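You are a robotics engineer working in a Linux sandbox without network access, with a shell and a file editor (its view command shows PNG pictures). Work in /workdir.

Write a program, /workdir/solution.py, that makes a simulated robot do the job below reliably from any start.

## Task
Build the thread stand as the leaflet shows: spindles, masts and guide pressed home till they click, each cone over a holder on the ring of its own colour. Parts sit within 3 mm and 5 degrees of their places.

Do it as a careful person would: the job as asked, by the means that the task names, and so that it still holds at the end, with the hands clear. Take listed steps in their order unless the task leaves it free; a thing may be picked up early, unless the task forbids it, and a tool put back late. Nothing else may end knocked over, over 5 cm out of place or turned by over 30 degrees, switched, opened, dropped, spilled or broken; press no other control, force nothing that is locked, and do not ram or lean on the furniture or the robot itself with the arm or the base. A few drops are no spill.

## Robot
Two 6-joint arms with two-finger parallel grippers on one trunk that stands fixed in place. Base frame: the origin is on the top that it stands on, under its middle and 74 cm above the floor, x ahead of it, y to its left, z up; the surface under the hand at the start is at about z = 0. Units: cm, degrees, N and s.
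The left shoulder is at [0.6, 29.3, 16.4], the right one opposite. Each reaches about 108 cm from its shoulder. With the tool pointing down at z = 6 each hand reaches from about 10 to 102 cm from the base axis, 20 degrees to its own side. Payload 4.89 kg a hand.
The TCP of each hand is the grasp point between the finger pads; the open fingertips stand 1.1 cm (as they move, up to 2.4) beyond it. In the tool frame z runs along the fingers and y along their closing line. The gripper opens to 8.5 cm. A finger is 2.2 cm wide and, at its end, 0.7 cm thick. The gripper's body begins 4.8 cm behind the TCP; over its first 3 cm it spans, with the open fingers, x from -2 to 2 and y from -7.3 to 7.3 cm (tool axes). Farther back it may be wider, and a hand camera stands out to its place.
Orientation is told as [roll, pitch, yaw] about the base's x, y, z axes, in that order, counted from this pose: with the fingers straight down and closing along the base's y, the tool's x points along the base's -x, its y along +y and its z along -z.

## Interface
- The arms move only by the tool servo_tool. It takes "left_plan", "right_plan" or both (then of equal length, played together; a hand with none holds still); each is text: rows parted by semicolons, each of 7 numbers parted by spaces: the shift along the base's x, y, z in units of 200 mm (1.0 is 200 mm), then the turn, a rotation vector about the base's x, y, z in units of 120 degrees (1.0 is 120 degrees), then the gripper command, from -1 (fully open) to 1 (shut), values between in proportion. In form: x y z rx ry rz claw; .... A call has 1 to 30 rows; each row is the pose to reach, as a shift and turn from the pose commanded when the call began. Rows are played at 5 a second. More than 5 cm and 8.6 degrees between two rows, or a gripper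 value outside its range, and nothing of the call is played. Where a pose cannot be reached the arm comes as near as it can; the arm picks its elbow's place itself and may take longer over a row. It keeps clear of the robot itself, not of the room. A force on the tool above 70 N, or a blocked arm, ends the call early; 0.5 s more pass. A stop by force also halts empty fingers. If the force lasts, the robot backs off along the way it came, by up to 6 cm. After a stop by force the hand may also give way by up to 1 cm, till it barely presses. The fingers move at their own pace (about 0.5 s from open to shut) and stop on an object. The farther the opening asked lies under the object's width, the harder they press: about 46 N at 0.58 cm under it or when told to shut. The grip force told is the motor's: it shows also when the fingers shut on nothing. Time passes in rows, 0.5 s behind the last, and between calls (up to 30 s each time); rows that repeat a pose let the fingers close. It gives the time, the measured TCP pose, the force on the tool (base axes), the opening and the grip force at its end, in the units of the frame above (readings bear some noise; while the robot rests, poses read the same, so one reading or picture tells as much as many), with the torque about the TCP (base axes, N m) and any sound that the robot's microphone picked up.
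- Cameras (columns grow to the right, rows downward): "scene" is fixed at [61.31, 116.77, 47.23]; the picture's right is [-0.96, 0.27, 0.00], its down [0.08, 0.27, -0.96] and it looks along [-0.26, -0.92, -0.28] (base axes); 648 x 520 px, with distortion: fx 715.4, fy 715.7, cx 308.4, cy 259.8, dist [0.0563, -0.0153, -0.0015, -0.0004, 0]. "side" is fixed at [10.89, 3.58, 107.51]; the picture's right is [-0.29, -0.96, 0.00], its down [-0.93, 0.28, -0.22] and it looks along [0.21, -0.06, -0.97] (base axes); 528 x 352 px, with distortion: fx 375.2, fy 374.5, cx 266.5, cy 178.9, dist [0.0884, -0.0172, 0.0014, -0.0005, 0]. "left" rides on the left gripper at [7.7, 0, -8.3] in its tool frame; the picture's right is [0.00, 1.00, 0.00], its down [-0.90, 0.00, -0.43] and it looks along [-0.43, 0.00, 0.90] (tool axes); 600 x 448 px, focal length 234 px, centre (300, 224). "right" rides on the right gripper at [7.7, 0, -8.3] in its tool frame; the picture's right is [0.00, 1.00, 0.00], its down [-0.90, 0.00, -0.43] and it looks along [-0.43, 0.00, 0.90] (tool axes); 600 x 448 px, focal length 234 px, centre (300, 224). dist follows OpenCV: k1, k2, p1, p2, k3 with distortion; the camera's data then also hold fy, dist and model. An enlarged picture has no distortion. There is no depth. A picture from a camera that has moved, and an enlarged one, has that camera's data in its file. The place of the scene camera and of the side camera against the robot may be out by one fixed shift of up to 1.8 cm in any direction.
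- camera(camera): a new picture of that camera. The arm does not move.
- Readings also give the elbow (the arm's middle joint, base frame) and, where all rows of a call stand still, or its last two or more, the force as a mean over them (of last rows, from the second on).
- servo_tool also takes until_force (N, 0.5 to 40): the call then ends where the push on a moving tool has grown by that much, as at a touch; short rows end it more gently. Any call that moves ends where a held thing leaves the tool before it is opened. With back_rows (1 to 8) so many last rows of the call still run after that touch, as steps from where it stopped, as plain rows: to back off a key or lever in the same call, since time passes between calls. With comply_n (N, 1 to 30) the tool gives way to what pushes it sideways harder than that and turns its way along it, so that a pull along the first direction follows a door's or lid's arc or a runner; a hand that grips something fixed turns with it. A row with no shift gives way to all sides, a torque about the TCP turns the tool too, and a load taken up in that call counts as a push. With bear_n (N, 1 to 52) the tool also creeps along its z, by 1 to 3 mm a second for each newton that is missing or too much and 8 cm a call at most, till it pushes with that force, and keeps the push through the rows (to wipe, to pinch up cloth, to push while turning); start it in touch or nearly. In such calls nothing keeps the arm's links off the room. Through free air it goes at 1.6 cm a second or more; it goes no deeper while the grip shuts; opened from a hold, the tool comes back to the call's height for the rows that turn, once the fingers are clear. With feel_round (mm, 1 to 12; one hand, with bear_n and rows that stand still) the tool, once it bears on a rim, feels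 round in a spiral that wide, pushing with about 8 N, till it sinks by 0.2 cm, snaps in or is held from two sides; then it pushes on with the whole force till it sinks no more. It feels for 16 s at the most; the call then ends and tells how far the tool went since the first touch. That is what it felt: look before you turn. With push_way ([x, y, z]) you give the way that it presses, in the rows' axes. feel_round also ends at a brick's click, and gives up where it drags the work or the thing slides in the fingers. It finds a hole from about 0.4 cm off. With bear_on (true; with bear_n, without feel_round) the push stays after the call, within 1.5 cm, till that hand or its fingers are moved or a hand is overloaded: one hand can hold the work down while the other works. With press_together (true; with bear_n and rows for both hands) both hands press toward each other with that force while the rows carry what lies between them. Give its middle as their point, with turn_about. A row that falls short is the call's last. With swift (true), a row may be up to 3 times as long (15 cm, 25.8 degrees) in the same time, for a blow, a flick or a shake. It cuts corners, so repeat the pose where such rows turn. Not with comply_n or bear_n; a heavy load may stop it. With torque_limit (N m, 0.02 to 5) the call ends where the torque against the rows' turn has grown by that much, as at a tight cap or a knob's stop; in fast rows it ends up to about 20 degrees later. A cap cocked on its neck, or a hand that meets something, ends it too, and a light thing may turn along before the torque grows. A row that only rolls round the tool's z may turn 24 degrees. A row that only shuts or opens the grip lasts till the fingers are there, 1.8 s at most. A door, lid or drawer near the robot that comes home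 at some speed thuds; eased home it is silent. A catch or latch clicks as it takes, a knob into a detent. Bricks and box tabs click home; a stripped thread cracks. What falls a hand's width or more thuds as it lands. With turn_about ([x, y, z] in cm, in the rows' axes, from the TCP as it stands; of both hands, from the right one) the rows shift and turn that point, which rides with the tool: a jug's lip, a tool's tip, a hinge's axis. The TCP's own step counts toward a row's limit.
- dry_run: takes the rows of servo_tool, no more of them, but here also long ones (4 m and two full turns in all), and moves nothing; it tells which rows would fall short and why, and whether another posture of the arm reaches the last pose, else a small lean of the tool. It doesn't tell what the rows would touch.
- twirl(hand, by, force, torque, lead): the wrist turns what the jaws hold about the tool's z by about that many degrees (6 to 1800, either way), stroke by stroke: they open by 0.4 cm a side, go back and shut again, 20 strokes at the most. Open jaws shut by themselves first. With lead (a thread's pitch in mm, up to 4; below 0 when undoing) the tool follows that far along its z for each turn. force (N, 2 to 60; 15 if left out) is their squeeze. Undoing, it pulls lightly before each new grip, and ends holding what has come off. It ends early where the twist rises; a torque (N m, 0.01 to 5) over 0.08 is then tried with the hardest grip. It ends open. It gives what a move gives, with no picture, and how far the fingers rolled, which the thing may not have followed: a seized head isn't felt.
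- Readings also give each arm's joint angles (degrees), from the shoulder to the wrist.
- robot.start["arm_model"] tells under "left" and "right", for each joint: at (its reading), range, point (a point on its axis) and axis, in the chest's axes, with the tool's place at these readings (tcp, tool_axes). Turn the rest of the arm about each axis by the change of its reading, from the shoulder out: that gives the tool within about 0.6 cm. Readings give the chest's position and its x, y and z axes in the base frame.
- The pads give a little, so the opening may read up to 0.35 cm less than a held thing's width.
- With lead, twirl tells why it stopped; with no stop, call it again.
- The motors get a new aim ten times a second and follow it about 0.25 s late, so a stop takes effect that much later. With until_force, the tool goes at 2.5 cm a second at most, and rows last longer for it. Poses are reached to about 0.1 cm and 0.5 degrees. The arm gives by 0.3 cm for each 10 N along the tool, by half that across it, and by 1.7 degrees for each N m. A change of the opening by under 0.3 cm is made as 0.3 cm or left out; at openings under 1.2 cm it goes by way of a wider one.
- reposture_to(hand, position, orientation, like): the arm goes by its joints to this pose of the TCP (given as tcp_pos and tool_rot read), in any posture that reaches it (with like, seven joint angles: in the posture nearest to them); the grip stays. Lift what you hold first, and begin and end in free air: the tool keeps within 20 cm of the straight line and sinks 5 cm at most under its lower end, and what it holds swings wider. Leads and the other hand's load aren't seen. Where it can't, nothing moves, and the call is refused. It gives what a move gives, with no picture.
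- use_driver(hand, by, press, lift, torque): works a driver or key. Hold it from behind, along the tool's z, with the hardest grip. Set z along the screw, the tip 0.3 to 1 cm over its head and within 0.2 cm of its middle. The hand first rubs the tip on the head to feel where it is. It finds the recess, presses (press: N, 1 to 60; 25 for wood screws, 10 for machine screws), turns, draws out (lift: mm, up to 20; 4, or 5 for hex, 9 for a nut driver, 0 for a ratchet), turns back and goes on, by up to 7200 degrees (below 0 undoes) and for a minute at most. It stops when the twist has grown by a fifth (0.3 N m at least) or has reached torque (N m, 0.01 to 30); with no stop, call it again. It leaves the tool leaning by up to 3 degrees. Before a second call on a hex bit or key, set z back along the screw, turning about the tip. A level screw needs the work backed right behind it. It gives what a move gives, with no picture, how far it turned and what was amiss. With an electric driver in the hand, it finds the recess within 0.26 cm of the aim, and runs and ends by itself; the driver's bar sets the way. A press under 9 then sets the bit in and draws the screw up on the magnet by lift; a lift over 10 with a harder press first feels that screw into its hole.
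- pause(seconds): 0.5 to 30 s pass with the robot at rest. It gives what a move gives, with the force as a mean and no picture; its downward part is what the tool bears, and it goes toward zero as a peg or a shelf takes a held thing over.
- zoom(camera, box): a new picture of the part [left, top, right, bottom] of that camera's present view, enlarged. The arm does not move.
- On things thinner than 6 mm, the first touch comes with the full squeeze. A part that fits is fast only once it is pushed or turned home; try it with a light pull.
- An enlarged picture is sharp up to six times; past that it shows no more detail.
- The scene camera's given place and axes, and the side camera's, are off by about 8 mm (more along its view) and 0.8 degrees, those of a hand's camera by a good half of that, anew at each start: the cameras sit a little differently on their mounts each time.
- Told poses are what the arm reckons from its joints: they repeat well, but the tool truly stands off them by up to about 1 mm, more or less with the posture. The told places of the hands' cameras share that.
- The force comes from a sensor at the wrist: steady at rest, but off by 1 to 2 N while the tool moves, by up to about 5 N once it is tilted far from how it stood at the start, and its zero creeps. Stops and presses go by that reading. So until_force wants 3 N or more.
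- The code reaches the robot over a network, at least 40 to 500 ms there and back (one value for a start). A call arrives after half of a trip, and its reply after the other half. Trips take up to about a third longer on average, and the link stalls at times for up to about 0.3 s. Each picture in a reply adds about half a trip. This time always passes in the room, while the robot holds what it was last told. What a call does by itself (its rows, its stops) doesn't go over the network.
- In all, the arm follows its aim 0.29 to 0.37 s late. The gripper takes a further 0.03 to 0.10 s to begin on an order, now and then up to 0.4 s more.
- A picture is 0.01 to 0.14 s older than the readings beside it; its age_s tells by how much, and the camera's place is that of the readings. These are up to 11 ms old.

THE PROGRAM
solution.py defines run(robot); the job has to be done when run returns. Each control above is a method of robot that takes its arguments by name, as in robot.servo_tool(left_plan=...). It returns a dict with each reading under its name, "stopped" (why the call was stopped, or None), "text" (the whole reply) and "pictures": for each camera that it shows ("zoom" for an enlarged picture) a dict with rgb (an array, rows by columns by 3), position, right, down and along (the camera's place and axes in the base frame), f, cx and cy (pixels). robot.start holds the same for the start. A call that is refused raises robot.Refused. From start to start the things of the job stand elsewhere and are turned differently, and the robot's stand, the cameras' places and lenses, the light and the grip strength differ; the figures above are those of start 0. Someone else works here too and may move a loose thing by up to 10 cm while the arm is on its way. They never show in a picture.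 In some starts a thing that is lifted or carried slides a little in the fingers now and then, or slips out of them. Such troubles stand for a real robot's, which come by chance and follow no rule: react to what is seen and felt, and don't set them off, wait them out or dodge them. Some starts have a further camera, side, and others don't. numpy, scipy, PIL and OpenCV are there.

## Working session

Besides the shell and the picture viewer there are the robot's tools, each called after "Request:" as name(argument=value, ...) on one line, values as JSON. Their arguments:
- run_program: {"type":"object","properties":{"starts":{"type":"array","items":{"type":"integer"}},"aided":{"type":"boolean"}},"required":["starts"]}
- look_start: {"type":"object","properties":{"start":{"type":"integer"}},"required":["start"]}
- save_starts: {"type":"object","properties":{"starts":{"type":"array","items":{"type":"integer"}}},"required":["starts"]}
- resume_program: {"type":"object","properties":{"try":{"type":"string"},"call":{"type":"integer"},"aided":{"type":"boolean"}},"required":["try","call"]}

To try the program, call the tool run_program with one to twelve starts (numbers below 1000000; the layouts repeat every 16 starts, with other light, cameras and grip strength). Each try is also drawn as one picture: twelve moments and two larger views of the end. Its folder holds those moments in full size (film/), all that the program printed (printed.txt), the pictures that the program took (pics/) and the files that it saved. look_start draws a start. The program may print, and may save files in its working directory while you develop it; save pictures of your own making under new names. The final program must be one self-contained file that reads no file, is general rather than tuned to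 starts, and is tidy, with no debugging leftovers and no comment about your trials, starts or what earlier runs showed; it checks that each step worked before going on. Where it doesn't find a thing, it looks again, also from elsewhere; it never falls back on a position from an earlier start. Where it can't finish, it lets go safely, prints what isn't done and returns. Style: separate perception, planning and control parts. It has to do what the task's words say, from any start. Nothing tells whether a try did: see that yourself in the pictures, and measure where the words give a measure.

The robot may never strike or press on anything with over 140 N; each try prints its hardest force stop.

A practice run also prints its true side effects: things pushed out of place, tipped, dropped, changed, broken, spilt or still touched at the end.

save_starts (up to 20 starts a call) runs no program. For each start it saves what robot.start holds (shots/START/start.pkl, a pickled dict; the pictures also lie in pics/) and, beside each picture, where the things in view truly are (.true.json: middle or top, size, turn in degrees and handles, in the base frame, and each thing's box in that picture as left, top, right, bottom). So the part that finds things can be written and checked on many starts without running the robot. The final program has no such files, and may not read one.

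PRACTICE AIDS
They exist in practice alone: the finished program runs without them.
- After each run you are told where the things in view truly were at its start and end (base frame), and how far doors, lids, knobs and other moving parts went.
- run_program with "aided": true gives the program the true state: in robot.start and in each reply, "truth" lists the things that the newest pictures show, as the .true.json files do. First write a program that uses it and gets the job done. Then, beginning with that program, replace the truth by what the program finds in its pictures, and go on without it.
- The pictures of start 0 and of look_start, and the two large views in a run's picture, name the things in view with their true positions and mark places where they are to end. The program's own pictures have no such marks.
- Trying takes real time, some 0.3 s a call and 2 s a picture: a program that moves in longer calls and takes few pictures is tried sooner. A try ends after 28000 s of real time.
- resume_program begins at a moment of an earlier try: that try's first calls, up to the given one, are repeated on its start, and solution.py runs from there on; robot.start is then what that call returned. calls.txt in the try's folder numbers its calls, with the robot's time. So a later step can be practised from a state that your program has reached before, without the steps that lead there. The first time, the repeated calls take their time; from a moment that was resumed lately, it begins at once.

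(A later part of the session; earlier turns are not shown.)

```bash
cd /workdir && cat src/e_control.py; sed -n 1,230p src/f_job.py
```

```text
# =============================================================================
# Control
# =============================================================================

ROWS_PER_CALL = 15
SIDE_STIFFNESS = 60.0   # N for each cm that the arm gives sideways
EMPTY = 0.4             # fingers that are shut farther hold nothing
STILL = np.zeros(6)


class Setback(Exception):
    """A step has not worked."""


class Lost(Setback):
    """A part is no longer where it was."""

    def __init__(self, why, part):
        super().__init__(why)
        self.part = part


class Stuck(Exception):
    """The job cannot be finished."""


class Link:
    """The robot's controls, its latest readings and whether it has heard a click."""

    def __init__(self, robot):
        self.robot = robot
        self.readings = robot.start
        self.clicked = False

    def call(self, control, **arguments):
        try:
            reply = getattr(self.robot, control)(**arguments)
        except self.robot.Refused as refusal:
            raise Setback(f"the robot refused a call ({refusal})") from refusal
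        self.readings = {**self.readings, **reply}
        self.clicked |= any(word in str(reply.get("heard")) for word in ("snap", "click"))
        return reply


class Hand:
    """Moves one arm, works its fingers and takes pictures with its camera."""

    def __init__(self, link, name):
        self.link, self.name = link, name
        self.arm = Arm(1 if name == "left" else -1)
        self.mount = np.eye(4)
        self.finder = View(link.readings["pictures"][name], self.mount)
        self.camera = inv(self.pose) @ self.finder.told
        self.asked_opening = self.opening
        self.held = None   # the part in the fingers, with its pose in the tool frame
        self.grip = None

    def _read(self, what):
        return np.array(self.link.readings[f"{self.name}_{what}"], float)

    @property
    def pose(self):
        axes = Rotation.from_euler("xyz", self._read("tool_rot"), degrees=True).as_matrix()
        return make_pose(self._read("tcp_pos"), axes @ TOOL_DOWN)

    @property
    def force(self):
        return self._read("force")

    @property
    def opening(self):
        return float(np.clip(self._read("opening"), 0, WIDE_OPEN))

    @property
    def balls(self):
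        return self.arm.balls(self.pose, self.opening)

    @property
    def load(self):
        return self.held.balls if self.held else NO_BALLS

    @property
    def carried(self):
        """The held part with its pose in the base frame."""
        return replace(self.held, pose=self.pose @ self.held.pose)

    def box_round(self, points, margin):
        self.finder.pose = self.pose @ self.camera @ self.mount
        return self.finder.box_round(points, margin)

    def picture(self, box=None):
        if box is None:
            return View(self.link.call("camera", camera=self.name)["pictures"][self.name], self.mount)
        return View(self.link.call("zoom", camera=self.name, box=box)["pictures"]["zoom"], self.mount)

    def play(self, twists, **options):
        """Plays rows, each a twist from the present pose; tells why they were stopped, if they were."""
        claw = 1 - 2 * self.asked_opening / WIDE_OPEN
        rows = (" ".join(f"{value:.5f}" for value in (*twist[:3] / 20, *twist[3:] / 120, claw)) for twist in twists)
        stopped = self.link.call("servo_tool", **{f"{self.name}_plan": ";".join(rows)}, **options)["stopped"]
        if self.held and self.opening < EMPTY:
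            raise Lost("it has slipped from the fingers", self.release())
        if self.held and "left the tool" in str(stopped):
            self.play([STILL] * 3)
        return stopped

    def follow(self, poses, **options):
        for first in range(0, len(poses), ROWS_PER_CALL):
            start = self.pose
            stopped = self.play([twist_between(start, pose, start[:3, 3])
                                 for pose in poses[first:first + ROWS_PER_CALL]], **options)
            if stopped:
                return stopped
        return None

    def go(self, poses):
        """Follows poses through free air."""
        goal = poses[-1]
        if is_near(self.pose, goal, 0.05, 0.2):
            return
        stopped = self.follow(poses)
        if not stopped and not is_near(self.pose, goal, 0.3, 1.5) and is_near(self.pose, goal, 3.0, 8.0):
            stopped = self.follow(straight(self.pose, goal))
        if stopped or not is_near(self.pose, goal, 0.6, 2.5):
            raise Setback(stopped or f"the {self.name} arm fell short of a pose")

    def go_straight(self, goal):
        self.go(straight(self.pose, goal, 1.5))

    def feel_toward(self, goal, force, step=0.4):
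        """Goes toward a pose till it meets this force; tells whether it has met it."""
        return bool(self.follow(straight(self.pose, goal, step), until_force=force))

    def feel_for_hole(self):
        self.play([STILL] * 3, bear_n=10, feel_round=5, push_way=[0, 0, -1])

    def give_way(self, force):
        """Shifts sideways by as much as this force has bent the arm."""
        self.play([np.concatenate([force[:2] / SIDE_STIFFNESS, np.zeros(4)])])

    def bear_down(self, force):
        self.play([STILL] * 8, bear_n=force)

    def set_opening(self, opening):
        if opening != self.asked_opening:
            self.asked_opening = opening
            self.play([STILL] * 3)

    def close_on(self, part, grip):
        self.set_opening(0.0)
        opening = self.opening
        slack = 0.3 + 0.12 * grip.width
        if not grip.width - slack < opening < (grip.gape if grip.askew else grip.width + slack):
            self.set_opening(grip.gape)
            raise Setback(f"the fingers shut to {opening:.1f} cm, which is not its width")
        self.held, self.grip = Part(part.kind, inv(self.pose) @ plumbed(part), part.colour), grip

    def release(self):
        """Opens the fingers; gives the part where it was let go."""
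        part, self.held = self.carried, None
        self.set_opening(self.grip.gape)
        return part


class Rig:
    """Both hands at the bench: moves them clear of all that is known, and looks through them."""

    def __init__(self, robot):
        self.link = Link(robot)
        self.hands = [Hand(self.link, "right"), Hand(self.link, "left")]
        self.bench = Bench()

    def other(self, hand):
        return self.hands[hand is self.hands[0]]

    def space(self, hand, but=None):
        return Space(hand.arm, self.bench.balls(but), self.other(hand).balls, self.bench.rack)

    def space_to_take(self, hand, part):
        """The space that a hand will have for taking a part, once the other one is parked."""
        other = self.other(hand)
        alone = replace(self.space(other), other_arm=NO_BALLS)
        parked = next((pose for pose in watch_poses(other.arm, self.bench.base)
                       if alone.clearance(pose, WIDE_OPEN) > 0), other.pose)
        return replace(self.space(hand, part), other_arm=other.arm.balls(parked, WIDE_OPEN))

    def travel(self, hand, goals, opening=None):
        """Goes to the first of these poses to which there is a clear way; tells whether there was one.

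        The fingers take the given opening once they are up in free air.
        """
        openings = hand.opening, hand.opening if opening is None else opening
        for goal in goals:
            legs = self.space(hand).route(hand.pose, goal, openings, hand.load)
            if legs:
                up, across, down = legs
                hand.go(up)
                if opening is not None:
                    hand.set_opening(opening)
                hand.go(across)
                hand.go(down)
                return True
        return False

    def park(self, hand):
        goals = watch_poses(hand.arm, self.bench.base)
        return is_near(hand.pose, goals[0], 1.0, 2.0) or self.travel(hand, goals, None if hand.held else WIDE_OPEN)

    def park_both(self):
        return all([self.park(hand) for hand in self.hands + self.hands[:1]][1:])

    def make_room_for(self, hand):
        return self.park(self.other(hand)) or self.park_both()

    def blockers(self, things):
        return np.vstack([things, POST] + [hand.balls for hand in self.hands])

    def look(self, hand, box, hidden_by):
        view = hand.picture(box)
        view.blockers = self.blockers(hidden_by)
        return view

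    def look_at(self, hand, points, margin, hidden_by):
        return self.look(hand, hand.box_round(points, margin), hidden_by)


# =============================================================================
# The job
# =============================================================================

IN_FINGERS = np.array([0.6, 0.15, 0.6, 4.0, 8.0, 4.0])
ON_SEAT = np.array([0.5, 0.5, 0.1, 0.5, 0.5, 5.0])
ATTEMPTS = 12
SEAT_TOLERANCE = 0.22


@dataclass
class Sighting:
    """A part as a single view shows it."""
    part: Part
    cue: Cue
    view: View
    support: float


class Scout:
    """Finds and measures things, and keeps the bench up to date."""

    def __init__(self, rig):
        self.rig, self.bench = rig, rig.bench
        self.dismissed = []
        self.vain_searches = 0

    def visit(self, hand, poses):
        rig = self.rig
        return rig.travel(hand, poses, WIDE_OPEN) or rig.make_room_for(hand) and rig.travel(hand, poses, WIDE_OPEN)

    def tour(self, near=None):
        """Yields a hand at each lookout: by doubtful seats, round this place, then all over the bench."""
        hands, stops = self.rig.hands, []
        if self.bench.doubtful_seats:
            stops += [(hand, watch_poses(hand.arm, self.bench.base)) for hand in hands]
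        if near is not None:
            hand = max(hands, key=lambda hand: hand.arm.side * near[1])
            stops += [(hand, poses) for poses in close_lookouts(hand.arm, near)]
        stops += [(hand, [pose]) for poses in zip(*(lookouts(hand.arm) for hand in hands))
                  for hand, pose in zip(hands, poses)]
        return (hand for hand, poses in stops if self.visit(hand, poses))

    def find_base(self):
        for hand in chain(self.rig.hands, self.tour()):
            for spot in spots(self.rig.look(hand, None, NO_BALLS), BASE, BASE.at_first)[:3]:
                view = self.rig.look_at(hand, spot[None], 13.0, NO_BALLS)
                pose, support = recognise(BASE, BASE.at_first, view, spot)
                if support > BASE.at_first.proof:
                    self.bench.base = pose
                    return
        raise Setback("it is nowhere to be seen")

    def calibrate_cameras(self):
        """Looks at the bare base from all round: this places cameras and base, and shows the colours."""
        votes = []
        for hand in self.rig.hands:
            self.rig.make_room_for(hand)
            corners = place(self.bench.base, BASE.shape.corners)
            views = [self.rig.look_at(hand, corners, 0.5, NO_BALLS)
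                     for pose in calibration_poses(hand.arm, self.bench.base) if self.rig.travel(hand, [pose])]
            mount, base, good = calibrate(views, self.bench.base)
            if good < 2:
                raise Setback(f"the {hand.name} camera has had no good look at it")
            hand.mount, self.bench.base = mount, base
            votes += [ring_colours(view, base) for view in views]
        votes = [colours for colours in votes if set(colours) == set(COLOUR_HUES)]
        if not votes:
            raise Setback("the colours of its rings cannot be told apart")
        self.bench.lay_out_seats(max(votes, key=votes.count))

    def examine(self, hand, spot, kind, cue, colour):
        """Enlarges a spot; gives the sighting if such a part may well be there."""
        extent = norm(kind.shape.corners - cue.height * UP, axis=1).max()
        view = self.rig.look_at(hand, spot[None], extent + cue.slack + 0.5, self.bench.view_blockers())
        pose, support = recognise(kind, cue, view, spot)
        if support > LIKELY and colour in (None, colour_at(view, place(pose, circle(2.0, 4.4)))):
            part = Part(kind, pose, colour, cue.in_cup)
            if self.bench.has_room_for(part):
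                return Sighting(part, cue, view, support)
        return None

    def leads(self, view, kind, cue, colour):
        """Spots in a view that nothing known explains; those followed up before come last."""
        height = cue.floor + cue.height * cue.stances[0][2, 2] + cue.radius / 2
        found = [view.at_height(spot, height) for spot in spots(view, kind, cue, colour)]
        view = copy(view)
        view.blockers = self.bench.part_balls()
        found = [spot for spot in found
                 if view.sees(spot[None]) and room_gaps(self.bench.rack, np.append(spot, 0)[None]) > -0.5]
        return sorted(found, key=lambda spot: sum(cue is its_cue and norm(spot - other) < 1.5
                                                  for its_cue, other in self.dismissed))

    def sightings(self, hand, view, kind, cue, colour, also_on_plate):
        """Follows up the leads that a view gives to parts of one kind, till several have led nowhere."""
        misses = Counter()
        for spot in self.leads(view, kind, cue, colour):
            floor = max(cue.floor, PLATE_TOP)
            raised = view.at_height(spot, spot[2] + floor - cue.floor)
            at_plate = self.bench.off_plate(raised) < 0.8
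            if misses[at_plate] > 2 or at_plate and (cue.in_cup or not also_on_plate):
                continue
            if self.bench.off_plate(raised) < 0:
                sighting = self.examine(hand, raised, kind, replace(cue, floor=floor), colour)
            else:
                sighting = self.examine(hand, spot, kind, cue, colour)
            if sighting:
                yield sighting
            else:
                misses[at_plate] += 1
                self.dismissed.append((cue, spot))

    def survey(self):
        """Finds the parts as they stand at first."""
        bench = self.bench
        for hand in self.tour():
            view = self.rig.look(hand, None, NO_BALLS)
            for kind, colour in bench.missing():
                for sighting in self.sightings(hand, view, kind, kind.at_first, colour, also_on_plate=False):
                    if sighting.support > kind.at_first.proof:
                        bench.loose.append(sighting.part)
                    if (kind, colour) not in bench.missing():
                        break
                bench.locate_rack()
            if not bench.missing():
                return

    def look_round(self, hand, kind, colour):
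        """Yields what may be a missing part, as seen from where the hand is."""
        yield from filter(None, (self.examine(hand, self.bench.seated(seat).pose[:3, 3], kind, seat_cue(kind), colour)
                                 for seat in self.bench.doubtful_seats))
        for box in (MIDDLE_BOX, None):
            view = self.rig.look(hand, box, NO_BALLS)
            for cue in kind.astray:
                yield from self.sightings(hand, view, kind, cue, colour, also_on_plate=True)

    def verify(self, hand, sighting):
        """Looks at a sighting from other sides; notes the part, and tells so, if it is real."""
        part, first = sighting.part, sighting.view
        self.bench.loose.append(part)
        visits = (hand for hand in (hand, self.rig.other(hand))
                  for poses in islice(second_lookouts(self.rig.space(hand), part.middle, first.eye), 2)
                  if self.visit(hand, poses))
        for hand in islice(visits, 3 if sighting.support > sighting.cue.proof else 1):
            second = self.rig.look_at(hand, part.corners, 2.5, self.bench.view_blockers(but=part))
            pose, supports = triangulate(part, sighting.cue, first, second)
            if min(supports) > TRACED and np.mean(supports) > LIKELY:
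                part.pose = pose
                return True
        self.bench.loose.remove(part)
        return False

    def find_from_here(self, hand, wanted):
        found = []
        for sighting in self.look_round(hand, wanted.kind, wanted.colour):
            found.append(sighting)
            if sighting.support > BEYOND_DOUBT:
                break
        return any(self.verify(hand, sighting) for sighting in sorted(found, key=lambda each: -each.support)[:2])

    def search(self, wanted, near):
        """Seeks a part like this one, however it has come to rest, also on the free seats."""
        bench = self.bench
        bench.doubtful_seats = [seat for seat in bench.free_seats(wanted.kind)
                                if near is None or norm((bench.seated(seat).middle - near)[:2]) < 5]
        found = False
        try:
            for hand in self.tour(near):
                found |= self.find_from_here(hand, wanted)
                if (wanted.kind, wanted.colour) not in bench.missing():
                    break
        finally:
            bench.doubtful_seats = []
        self.vain_searches = 0 if found else self.vain_searches + 1
        if self.vain_searches > 1:
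            raise Stuck(f"a {wanted.kind.name} is nowhere to be seen")

    def confirm(self, hand, part, earlier=()):
        """Measures a loose part anew from close by, and forgets it if it has gone."""
        view = self.rig.look_at(hand, part.corners, 1.5, self.bench.view_blockers(but=part))
        pose, supports = track(part.in_cup or part.kind.shape, [*earlier, view], part.pose, RESTING)
        if max(supports) < CONFIRMED or supports[-1] < TRACED:
            self.bench.loose.remove(part)
            raise Lost("it is no longer where it was seen", part)
        part.pose = pose
        return view

    def measure_stand(self, hand, part):
        """Places the stand anew as this hand sees it; gives the other hand's view of it and of the part."""
        bench, shape = self.bench, self.bench.stand_shape()
        hidden_by = np.vstack([bench.loose_balls(), part.balls])
        for margin in (0.0, 11.0, 0.0):
            corners = place(bench.base, shape.corners)
            front = self.rig.look_at(hand, corners, margin, hidden_by)
            side = self.rig.look_at(self.rig.other(hand), np.vstack([corners, part.corners]), margin, hidden_by)
            pose, supports = locate_stand(shape, front, side, bench.base, margin + 1.5)
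            if max(supports) > CONFIRMED:
                bench.base = pose
                if not margin:
                    return side
        raise Setback("the stand is no longer where it was seen")

    def measure_on_stand(self, hand, part, doubt, frame=None):
        """Pose of a part at the stand and its best support, as both hands see it against the stand."""
        side = self.measure_stand(hand, part)
        side.blockers = self.rig.blockers(self.bench.part_balls(but=part))
        close = self.rig.look_at(hand, part.corners, 1.0, self.bench.part_balls(but=part))
        pose, supports = track(part.kind.shape, [side, close], part.pose, doubt, frame)
        return pose, max(supports)

    def measure_held(self, hand):
        """Finds out how the part lies in the fingers, in which it may have slid down."""
        results = []
        for slide in (0.0, 1.7, 3.4):
            guess = replace(hand.held, pose=shifted(hand.carried.pose, -slide * UP))
            results.append(self.measure_on_stand(hand, guess, IN_FINGERS, hand.pose))
            if results[-1][1] > VERIFIED:
                break
        pose, support = max(results, key=lambda result: result[1])
        if support < TRACED:
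            raise Setback("it cannot be made out in the fingers")
        hand.held.pose = inv(hand.pose) @ pose

    def measure_released(self, hand, part):
        part.pose, support = self.measure_on_stand(hand, part, ON_SEAT)
        if support < CONFIRMED:
            self.bench.loose.remove(part)
            raise Lost("it is not to be seen on its seat", part)
```

```bash
cd /workdir && sed -n 231,490p src/f_job.py; cat dev/t8.py; cat dev/tail_stage.py; cat dev/debug_tail.py; cat dev/mk.sh
```

```text
class Builder:
    """Takes the parts and sets them on the stand."""

    def __init__(self, robot):
        self.rig = Rig(robot)
        self.bench = self.rig.bench
        self.scout = Scout(self.rig)
        self.tried_grasps = []
        self.missed_seatings = []
        self.lost = None

    def choose(self, parts, options):
        """The one of these parts that is easiest to take, with the hand, the tool pose and the grip for it."""
        limit, best = np.inf, None
        for part in parts:
            for hand in sorted(self.rig.hands, key=lambda hand: -hand.arm.side * part.middle[1]):
                space = self.rig.space_to_take(hand, part)
                option = best_grasp(space, hand.pose, part, options(space, part, self.bench.goal(part), limit),
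                                    self.tried_grasps)
                if option:
                    limit, best = option[0], (part, hand, *option[1:])
        return best

    def in_the_way_to(self, parts):
        for part, hand in product(parts, self.rig.hands):
            yield from blocking_parts(self.rig.space_to_take(hand, part), self.bench, part)

    def fetch(self, seat):
        """Picks up a part for a seat, or else one that keeps the hands from it; gives the hand.

        What lies on the plate is taken first.
        """
        parts = [part for part in self.bench.loose if seat.takes(part)]
        on_plate = [part for part in parts if self.bench.off_plate(part.middle) < 0]
        for group in (on_plate, parts):
            choice = (self.choose(group, grasp_options) or self.choose(self.in_the_way_to(group), grasp_options)
                      or self.choose(group, askew_options))
            if choice:
                return self.pick(*choice)
        self.tried_grasps = []
        raise Setback("neither hand can get at it" if parts else "it has not been found")

    def pick(self, part, hand, tool, grip):
        self.rig.make_room_for(hand)
        self.tried_grasps.append(tool)
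        if not self.rig.travel(hand, [stand_off(part, tool)], grip.gape):
            raise Setback("the way to it is blocked")
        first = self.scout.confirm(hand, part)
        tool = self.tried_grasps[-1] = nearest_grasp(part, grip, tool)
        hand.go_straight(shifted(stand_off(part, tool), -1.2 * UP))
        if hand.feel_toward(shifted(tool, -0.6 * part.lies * UP), 6) or part.lies:
            if hand.pose[2, 3] > tool[2, 3] + 1.0:
                raise Setback("the fingers met something on the way down")
            hand.go_straight(shifted(hand.pose, (0.08 + fingertip(grip.width) - fingertip(grip.gape)) * UP))
        self.scout.confirm(hand, part, [first])
        if not is_near(tool, nearest_grasp(part, grip, tool), 0.7, 8.0):
            self.tried_grasps.pop()
            raise Setback("it lies otherwise than it seemed from above")
        hand.close_on(part, grip)
        self.bench.take(part)
        self.rig.link.clicked = False
        if hand.feel_toward(shifted(hand.pose, LIFT * UP), 25, 0.5):
            self.let_go(hand)
            raise Setback("it is caught on something")
        return hand

    def let_go(self, hand):
        part = hand.release()
        self.bench.loose.append(part)
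        return part

    def put_down(self, hand, tools):
        """Lets the held part down at the first of these poses that can be reached, or else where it is."""
        self.rig.travel(hand, (shifted(tool, LIFT * UP) for tool in tools))
        hand.feel_toward(shifted(hand.pose, -(hand.carried.corners[:, 2].min() + 1.0) * UP), 4, 0.25)
        part = self.let_go(hand)
        hand.feel_toward(retreat(hand.pose), 10)
        self.rig.park(hand)
        return part

    def set_aside(self, hand):
        """Puts the held part down, if possible so that it can then be taken to its seat."""
        space, held, seated = self.rig.space(hand), hand.held, self.bench.goal(hand.held)
        tools, any_tools = tee(put_down_poses(space, held, hand.grip.gape))
        handy = (tool for tool in tools if is_handy(space, replace(held, pose=tool @ held.pose), seated))
        part = self.put_down(hand, chain(handy, any_tools))
        self.bench.loose.remove(part)
        raise Lost(f"a {part.kind.name} had to be set aside", part)

    def line_up(self, hand, seat):
        """Brings the held part over its seat; gives the tool pose that seats it.

        After a miss the hand is turned another way, so that the other camera sees the part from a new side.
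        """
        for _ in range(3):
            options = seatings(self.rig.space(hand), self.bench.seated(seat), hand.held.pose, hand.grip.gape)
            options.sort(key=lambda option: sum(abs(option[1][:3, 1] @ missed[:3, 1]) > 0.5
                                                for missed in self.missed_seatings))
            if not self.rig.travel(hand, [over_seat(seat.kind, tool) for _, tool in options]):
                self.set_aside(hand)
            self.scout.measure_held(hand)
            tool = nearest_seating(self.bench.seated(seat), hand.pose, hand.held.pose)
            if is_near(hand.pose, over_seat(seat.kind, tool), 1.0, 6.0):
                return tool
        raise Setback("it keeps shifting in the fingers")

    def lower(self, hand, seat, tool):
        """Lets the part down into or over its seat till it rests there."""
        hand.go_straight(over_seat(seat.kind, tool, 0.9))
        hand.go_straight(over_seat(seat.kind, tool, 0.4))
        weight = hand.force
        for force in (5, 10, 10, 12):
            hand.feel_toward(shifted(hand.pose, (tool[2, 3] - 0.3 - hand.pose[2, 3]) * UP), force, 0.25)
            height = hand.pose[2, 3] - tool[2, 3]
            if height < 0.45 or self.rig.link.clicked:
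                return
            depth = seat.kind.mouth - seat.kind.home - height
            if depth < 0.8 and self.missed_seatings:
                hand.feel_for_hole()
            elif depth > 0.15:
                hand.give_way(hand.force - weight)
            else:
                break
        self.missed_seatings.append(tool)
        raise Setback("it does not go onto its seat")

    def press_in_grip(self, hand):
        for force in (12, 22, 32):
            if self.rig.link.clicked or not hand.feel_toward(shifted(hand.pose, -(0.5 + force / 25) * UP), force, 0.13):
                return

    def press_from_above(self, hand, part):
        """Presses a part that stands in its seat with the shut fingertips."""
        under_tips = make_pose((part.kind.length + fingertip(0.0)) * UP, TOOL_DOWN)
        options = seatings(self.rig.space(hand, part), part, under_tips, 0.0)
        if not self.rig.travel(hand, [shifted(tool, 1.5 * UP) for _, tool in options], 0.0):
            raise Setback("the way to its top is blocked")
        if hand.feel_toward(shifted(hand.pose, -2.2 * UP), 5):
            for force in (25, 38, 52):
                if not self.rig.link.clicked:
                    hand.bear_down(force)
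        hand.go_straight(shifted(hand.pose, 3.0 * UP))

    def set_down(self, hand, seat):
        tool = self.line_up(hand, seat)
        self.lower(hand, seat, tool)
        drift = (hand.pose[:3, 3] - tool[:3, 3]) * (1, 1, 0)
        if seat.kind.clicks:
            self.press_in_grip(hand)
        elif norm(drift) > 0.07:
            hand.feel_toward(shifted(hand.pose, -drift), 3)
        part = self.let_go(hand)
        part.pose = self.bench.seated(seat).pose
        hand.go_straight(stand_off(part, hand.pose))
        if not seat.kind.clicks:
            self.scout.measure_released(hand, part)
        elif not self.rig.link.clicked:
            self.press_from_above(hand, part)

    def accept_seated(self, kind):
        """Counts a loose part that sits right on a free seat as built in."""
        for seat, part in product(self.bench.free_seats(kind), list(self.bench.loose)):
            off = part.middle - self.bench.seated(seat).middle
            if kind.clicks:
                sits = self.rig.link.clicked and norm(off) < 1.0
            else:
                sits = norm(off[:2]) < SEAT_TOLERANCE and abs(off[2]) < 0.3 and part.tilt < 5
            if sits and seat.takes(part):
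                self.bench.loose.remove(part)
                seat.filled, self.rig.link.clicked = True, False

    def back_off(self):
        """Raises each hand that is near something; outward too, if the arm is in its own way."""
        for hand in self.rig.hands:
            start = hand.pose
            if self.rig.space(hand).clearance(start, hand.opening, hand.load) < 1.0:
                for way in (UP, UP + hand.arm.outward(start)):
                    if hand.feel_toward(shifted(start, 3 * way), 25, 0.5) or hand.pose[2, 3] > start[2, 3] + 2:
                        break

    def attempt(self, seat):
        """Tries to fill a seat, starting from whatever state the last attempt has left."""
        self.back_off()
        hand = next((hand for hand in self.rig.hands if hand.held), None)
        if not hand and (self.lost or not any(map(seat.takes, self.bench.loose))):
            self.scout.search(self.lost or self.bench.seated(seat), self.lost and self.lost.middle)
            self.lost = None
            self.accept_seated(seat.kind)
        if seat.filled:
            return
        hand = hand or self.fetch(seat)
        if seat.takes(hand.held) and not hand.grip.askew:
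            self.set_down(hand, seat)
        else:
            self.set_aside(hand)

    def fill(self, seat):
        self.tried_grasps, self.missed_seatings = [], []
        for _ in range(ATTEMPTS):
            try:
                self.attempt(seat)
            except Setback as setback:
                print(f"{seat}: {setback}")
                if isinstance(setback, Lost):
                    self.lost = setback.part
            self.accept_seated(seat.kind)
            if seat.filled:
                return
        raise Stuck(f"the {seat} could not be set")

    def get_bearings(self):
        for _ in range(3):
            try:
                self.rig.park_both()
                if not self.bench.seats:
                    self.scout.find_base()
                    self.scout.calibrate_cameras()
                self.scout.survey()
                return
            except Setback as setback:
                print(f"base: {setback}")
        raise Stuck("the base could not be measured")

    def build(self):
        self.get_bearings()
        for seat in self.bench.seats:
            if not seat.filled:
                self.fill(seat)

    def withdraw(self):
        """Puts down whatever is still held and takes both hands clear."""
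        for _ in range(3):
            try:
                self.back_off()
                for hand in self.rig.hands:
                    if hand.held:
                        self.put_down(hand, put_down_poses(self.rig.space(hand), hand.held, hand.grip.gape))
                if self.rig.park_both():
                    return
            except Setback as setback:
                print(f"withdrawing: {setback}")


def run(robot):
    builder = Builder(robot)
    try:
        builder.build()
        print("The thread stand is built.")
    except Stuck as reason:
        left = [str(seat) for seat in builder.bench.seats if not seat.filled]
        print(f"Stopped, since {reason}. Not done: {', '.join(left) or 'everything'}.")
    builder.withdraw()
from t6 import *
for seed in range(12):
    rng=np.random.default_rng(seed); b=bench_of(seed,rng)
    for seat in b.seats:
        part=next(p for p in b.loose if seat.takes(p)); b.take(part); seat.filled=True
    seat.filled=False; p=part.middle+rng.normal(0,4,3)*(1,1,0)+(4,0,0); R=turn(UP,rng.uniform(0,360))@turn(LEFT,180)
    part=Part(GUIDE,make_pose(p-R@GUIDE.middle,R)); b.loose.append(part); t0=time.time(); c,t,a,r,g=plan(b,part,seat)
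    print(seed,p,c,r,g,t is not None and a.posture(t),time.time()-t0)
    if t is not None:
        sp=Space(a,b.balls(part),NO_BALLS,b.rack); h=replace(part,pose=inv(t)@part.pose)
        print('   ',Counter(round(angle_between((x@h.pose)[:3,2],UP)) for x in put_down_poses(sp,h,g.gape)))


# ---------------- staged mishaps, for practice ----------------
_QUIET = True; ATTEMPTS = 8
def _truth(self, name): return [(t['centre'], t['tilt']) for t in self.rig.link.call('camera', camera='scene')['truth'] if name in t['name']]
def _flip(self, seat):
    global LEANS
    keep = LEANS; LEANS = [-55, -65]
    try:
        print('== flipping'); hand = self.fetch(seat); held = hand.held; space = self.rig.space(hand)
        up = np.degrees(np.arctan2(held.pose[0, 2], -held.pose[2, 2])); tools = []
        for spot, roll in product(free_spots(space), sorted(range(-160, 161, 40), key=abs)):
            axes = hand_axes(space.arm.posture(make_pose(spot, TOOL_DOWN))[0] + roll, -np.sign(up) * 72)
            tool = make_pose([*(spot - axes @ held.middle)[:2], -(held.corners @ axes[2]).min()], axes)
            if space.clearance(tool, 4.4, held.balls) > 0 and space.clearance(retreat(tool), 4.4) > 0: tools.append(tool)
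        part = self.put_down(hand, tools); self.bench.loose.remove(part); self.lost = part
        print('FLIPPED', _truth(self, 'guide'))
    except Setback as e: print('flip failed', e)
    LEANS = keep
def _plant(self, seat):
    rng = np.random.default_rng(int(abs(self.rig.link.robot.start['pictures']['scene']['f']) * 1000))
    try:
        hand = self.fetch(seat); masts = [p.middle for p in self.bench.loose if p.kind in (THICK_MAST, THIN_MAST)]
        spot = np.mean(masts, 0) * (1, 1, 0) + (rng.uniform(-2.5, 0), rng.uniform(-2, 2), 14)
        axes = turn((rng.uniform(-5, 5), rng.uniform(0, 4), 0)) @ hand.pose[:3, :3]
        self.rig.travel(hand, [make_pose(spot, axes)]); self.lost = hand.release(); self.rig.link.call('pause', seconds=2)
        print('PLANTED', [t for t in _truth(self, 'spindle') if t[1] > 5], np.round(masts, 0)[:, :2].tolist())
    except Setback as e: print('plant failed', e)
def _build(self):
    self.get_bearings(); b = self.bench
    for seat in list(b.seats):
        if seat.kind in (HOLDER, CONE): continue
        self.tried_grasps = []
        if seat is b.seats[3]: _plant(self, seat)
        if seat.kind is GUIDE: _flip(self, seat)
        try: self.fill(seat)
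        except Stuck as e:
            print('FAILED', seat, e); self.withdraw(); self.lost = None; self.scout.vain_searches = 0
            if seat.kind is not SPINDLE: return
Builder.build = _build


# ---------------- development wrapper ----------------
import pickle as _pk, time as _tm, traceback as _tb, sys as _sys
np.set_printoptions(suppress=True, linewidth=200, precision=2)
_QUIET = False; _EV = []; _N = [0]; _TRUTH = [None]; _T = [0.]
_NAMES = {'spindle':'spindle','cone holder':'cone holder','cone':'thread cone','thick mast':'thick mast','thin mast':'thin mast','guide':'thread guide','base':'thread stand base'}
_KINDS = {id(k.shape): k for k in (BASE,) + LEAFLET_ORDER}
_KINDS.update({id(k.at_first.in_cup): k for k in LEAFLET_ORDER if k.at_first.in_cup})
_call0 = Link.call
def _call(self, control, **a):
    r = _call0(self, control, **a); _N[0] += 1
    if 'truth' in r: _TRUTH[0] = r['truth']
    _T[0] = r.get('t', _T[0])
    _EV.append(('call', _N[0], control, a, {k: v for k, v in r.items() if k not in ('pictures', 'text', 'arm_model')}))
    if control == 'servo_tool':
        s = 'left' if 'left_plan' in a else 'right'
        ex = {k[:60]: str(v)[:110] for k, v in r.items() if k not in self.robot.start and 'joints allow' not in k and 'mean' not in k and k != 'truth' and 'as much as was asked' not in str(v)}
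        if ex or len(a) > 1:
            print('    #%d' % _N[0], s, {k: v for k, v in a.items() if 'plan' not in k}, 'stop' if r['stopped'] else '', r[s + '_tcp_pos'], 'F', r[s + '_force'], 'op', r[s + '_opening'], ex or '')
    elif 'heard' in r: print('    #%d heard' % _N[0], r['heard'])
    return r
Link.call = _call
_view0 = View.__init__
def _view(self, *a, **k):
    _view0(self, *a, **k); self.n = _N[0]
View.__init__ = _view
def _vs(v): return dict(n=v.n, told=v.told, pose=v.pose.copy(), focal=v.focal, centre=v.centre, blockers=v.blockers.astype(np.float32))
def _err(kind, pose):
    if pose is None: return ''
    m = place(pose, kind.middle if kind is not BASE else 1.8 * UP); o = '%s tilt %.1f' % (m, angle_between(pose[:3, 2], UP))
    c = [t for t in _TRUTH[0] or [] if t['name'] == _NAMES[kind.name]]
    if c:
        t = min(c, key=lambda t: norm(t['centre'] - m)); o += ' ERR %s true tilt %d' % (m - t['centre'], t['tilt'])
        if not kind.is_round: o += ' dyaw %.1f' % ((np.degrees(np.arctan2(pose[1, 0], pose[0, 0])) - t['yaw'] + 45) % 90 - 45)
    return o
_track0 = track
def track(shape, views, guess, doubt, *a, **k):
    t0 = _tm.process_time(); r = _track0(shape, views, guess, doubt, *a, **k); who = _sys._getframe(1).f_code.co_name
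    if who == 'measure_on_stand': who = _sys._getframe(2).f_code.co_name
    kind = _KINDS.get(id(shape), BASE)
    _EV.append(('fit', who, kind.name, [_vs(v) for v in views], guess, doubt, a, k, r, _TRUTH[0], [s.filled for s in _B[0].bench.seats]))
    print('  #%d %s %s sup %s moved %s' % (_N[0], who, kind.name, np.array(r[1]), twist_between(guess, r[0], guess[:3, 3])), _err(kind, r[0]), 'cpu %.1f' % (_tm.process_time() - t0))
    return r
_rec0 = recognise
def _ci(kind, cue): return next((i for i, c in enumerate((kind.at_first, *kind.astray)) if c.stances is cue.stances), 9)
def recognise(kind, cue, view, spot, *a, **k):
    r = _rec0(kind, cue, view, spot, *a, **k)
    _EV.append(('rec', kind.name, _ci(kind, cue), _vs(view), spot, r, _TRUTH[0], cue.floor))
    print('  #%d recognise %s/%d at %s sup %.2f' % (_N[0], kind.name, _ci(kind, cue), spot, r[1]), _err(BASE if kind.name == 'base' else kind, r[0]) if r[1] > .4 else '')
    return r
_tri0 = triangulate
def triangulate(part, cue, first, second):
    r = _tri0(part, cue, first, second)
    print('  #%d triangulate %s sup %s' % (_N[0], part.kind.name, np.array(r[1])), _err(part.kind, r[0])); return r
_spots0 = spots
def spots(view, kind, cue, colour=None):
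    r = _spots0(view, kind, cue, colour); _EV.append(('spots', kind.name, _ci(kind, cue), colour, _vs(view), r, _TRUTH[0])); return r
_cal0 = calibrate
def calibrate(views, base):
    r = _cal0(views, base); _EV.append(('cal', [_vs(v) for v in views], base, r))
    print('  calibrate', len(views), r[2], r[0][:3, 3], turn_vector(r[0][:3, :3]), _err(BASE, r[1])); return r
_fill0 = Builder.fill
def _fill(self, seat, *a):
    print('== %s  (#%d t=%.0f real=%.0f)' % (getattr(seat, 'name', seat), _N[0], _T[0], _tm.time() - _T0[0])); return _fill0(self, seat, *a)
Builder.fill = _fill
_B = [None]; _T0 = [0]; _binit = Builder.__init__
def _bi(self, robot): _B[0] = self; _binit(self, robot)
Builder.__init__ = _bi
_grip0 = Hand.close_on
def _grip(self, part, grip):
    print('  #%d grip' % _N[0], self.name, (grip.height, round(float(grip.play), 1), 'ASKEW' * grip.askew), 'posture', self.arm.posture(self.pose), 'in hand', place(inv(self.pose) @ part.pose, grip.height * UP), (inv(self.pose) @ part.pose)[:3, 2]); _grip0(self, part, grip)
Hand.close_on = _grip
def _verdict(robot):
    b = _B[0].bench
    if _TRUTH[0] is None or b.base is None: return
    T = robot.camera(camera='scene')['truth']; base = levelled(b.base); bad = []; worst = 0
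    tb = [t for t in T if t['name'] == _NAMES['base']]
    if tb: base[:2, 3] = (np.array(tb[0]['centre'][:2]) + np.mean([t['centre'][:2] for t in T if norm(np.subtract(t['centre'], tb[0]['centre'])[:2]) < .3], 0)) / 2
    for s in b.seats:
        m = place(base, s.offset + s.kind.middle); c = [t for t in T if t['name'] == _NAMES[s.kind.name]]
        if not c: continue
        t = min(c, key=lambda t: norm(t['centre'] - m)); d = norm(t['centre'] - m)
        if d < 3: worst = max(worst, d)
        if s.filled and (d > .27 or t['tilt'] > 4): bad.append('%s %.2f %d' % (s, d, t['tilt']))
    print('VERDICT filled %d/15 worst %.2f bad %s' % (sum(s.filled for s in b.seats), worst, bad))
_run0 = run
def run(robot):
    _T0[0] = _tm.time()
    global print
    import builtins as _b; _f = open('log.txt', 'w')
    def print(*a, **k):
        _b.print(*a, file=_f, flush=True)
        if isinstance(a[0], str) and not a[0].startswith((' ', '==')) and not (_QUIET and ': ' in a[0] and a[0][0].islower()): _b.print(*[str(x)[:150] for x in a])
    try: _run0(robot)
    except Exception: print(' ' + _tb.format_exc()); print('CRASH', _tb.format_exc()[-150:])
    _verdict(robot)
    print('END calls', _N[0], 't', _T[0], 'real %.0f' % (_tm.time() - _T0[0]))
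    _pk.dump(_EV, open('ev.pkl', 'wb'))
#!/bin/bash
cd /workdir; cat src/[a-f]_*.py > solution.py
for f in "$@"; do cat dev/$f >> solution.py; done
python3 -c "import ast;ast.parse(open('solution.py').read())" && wc -l solution.py
```

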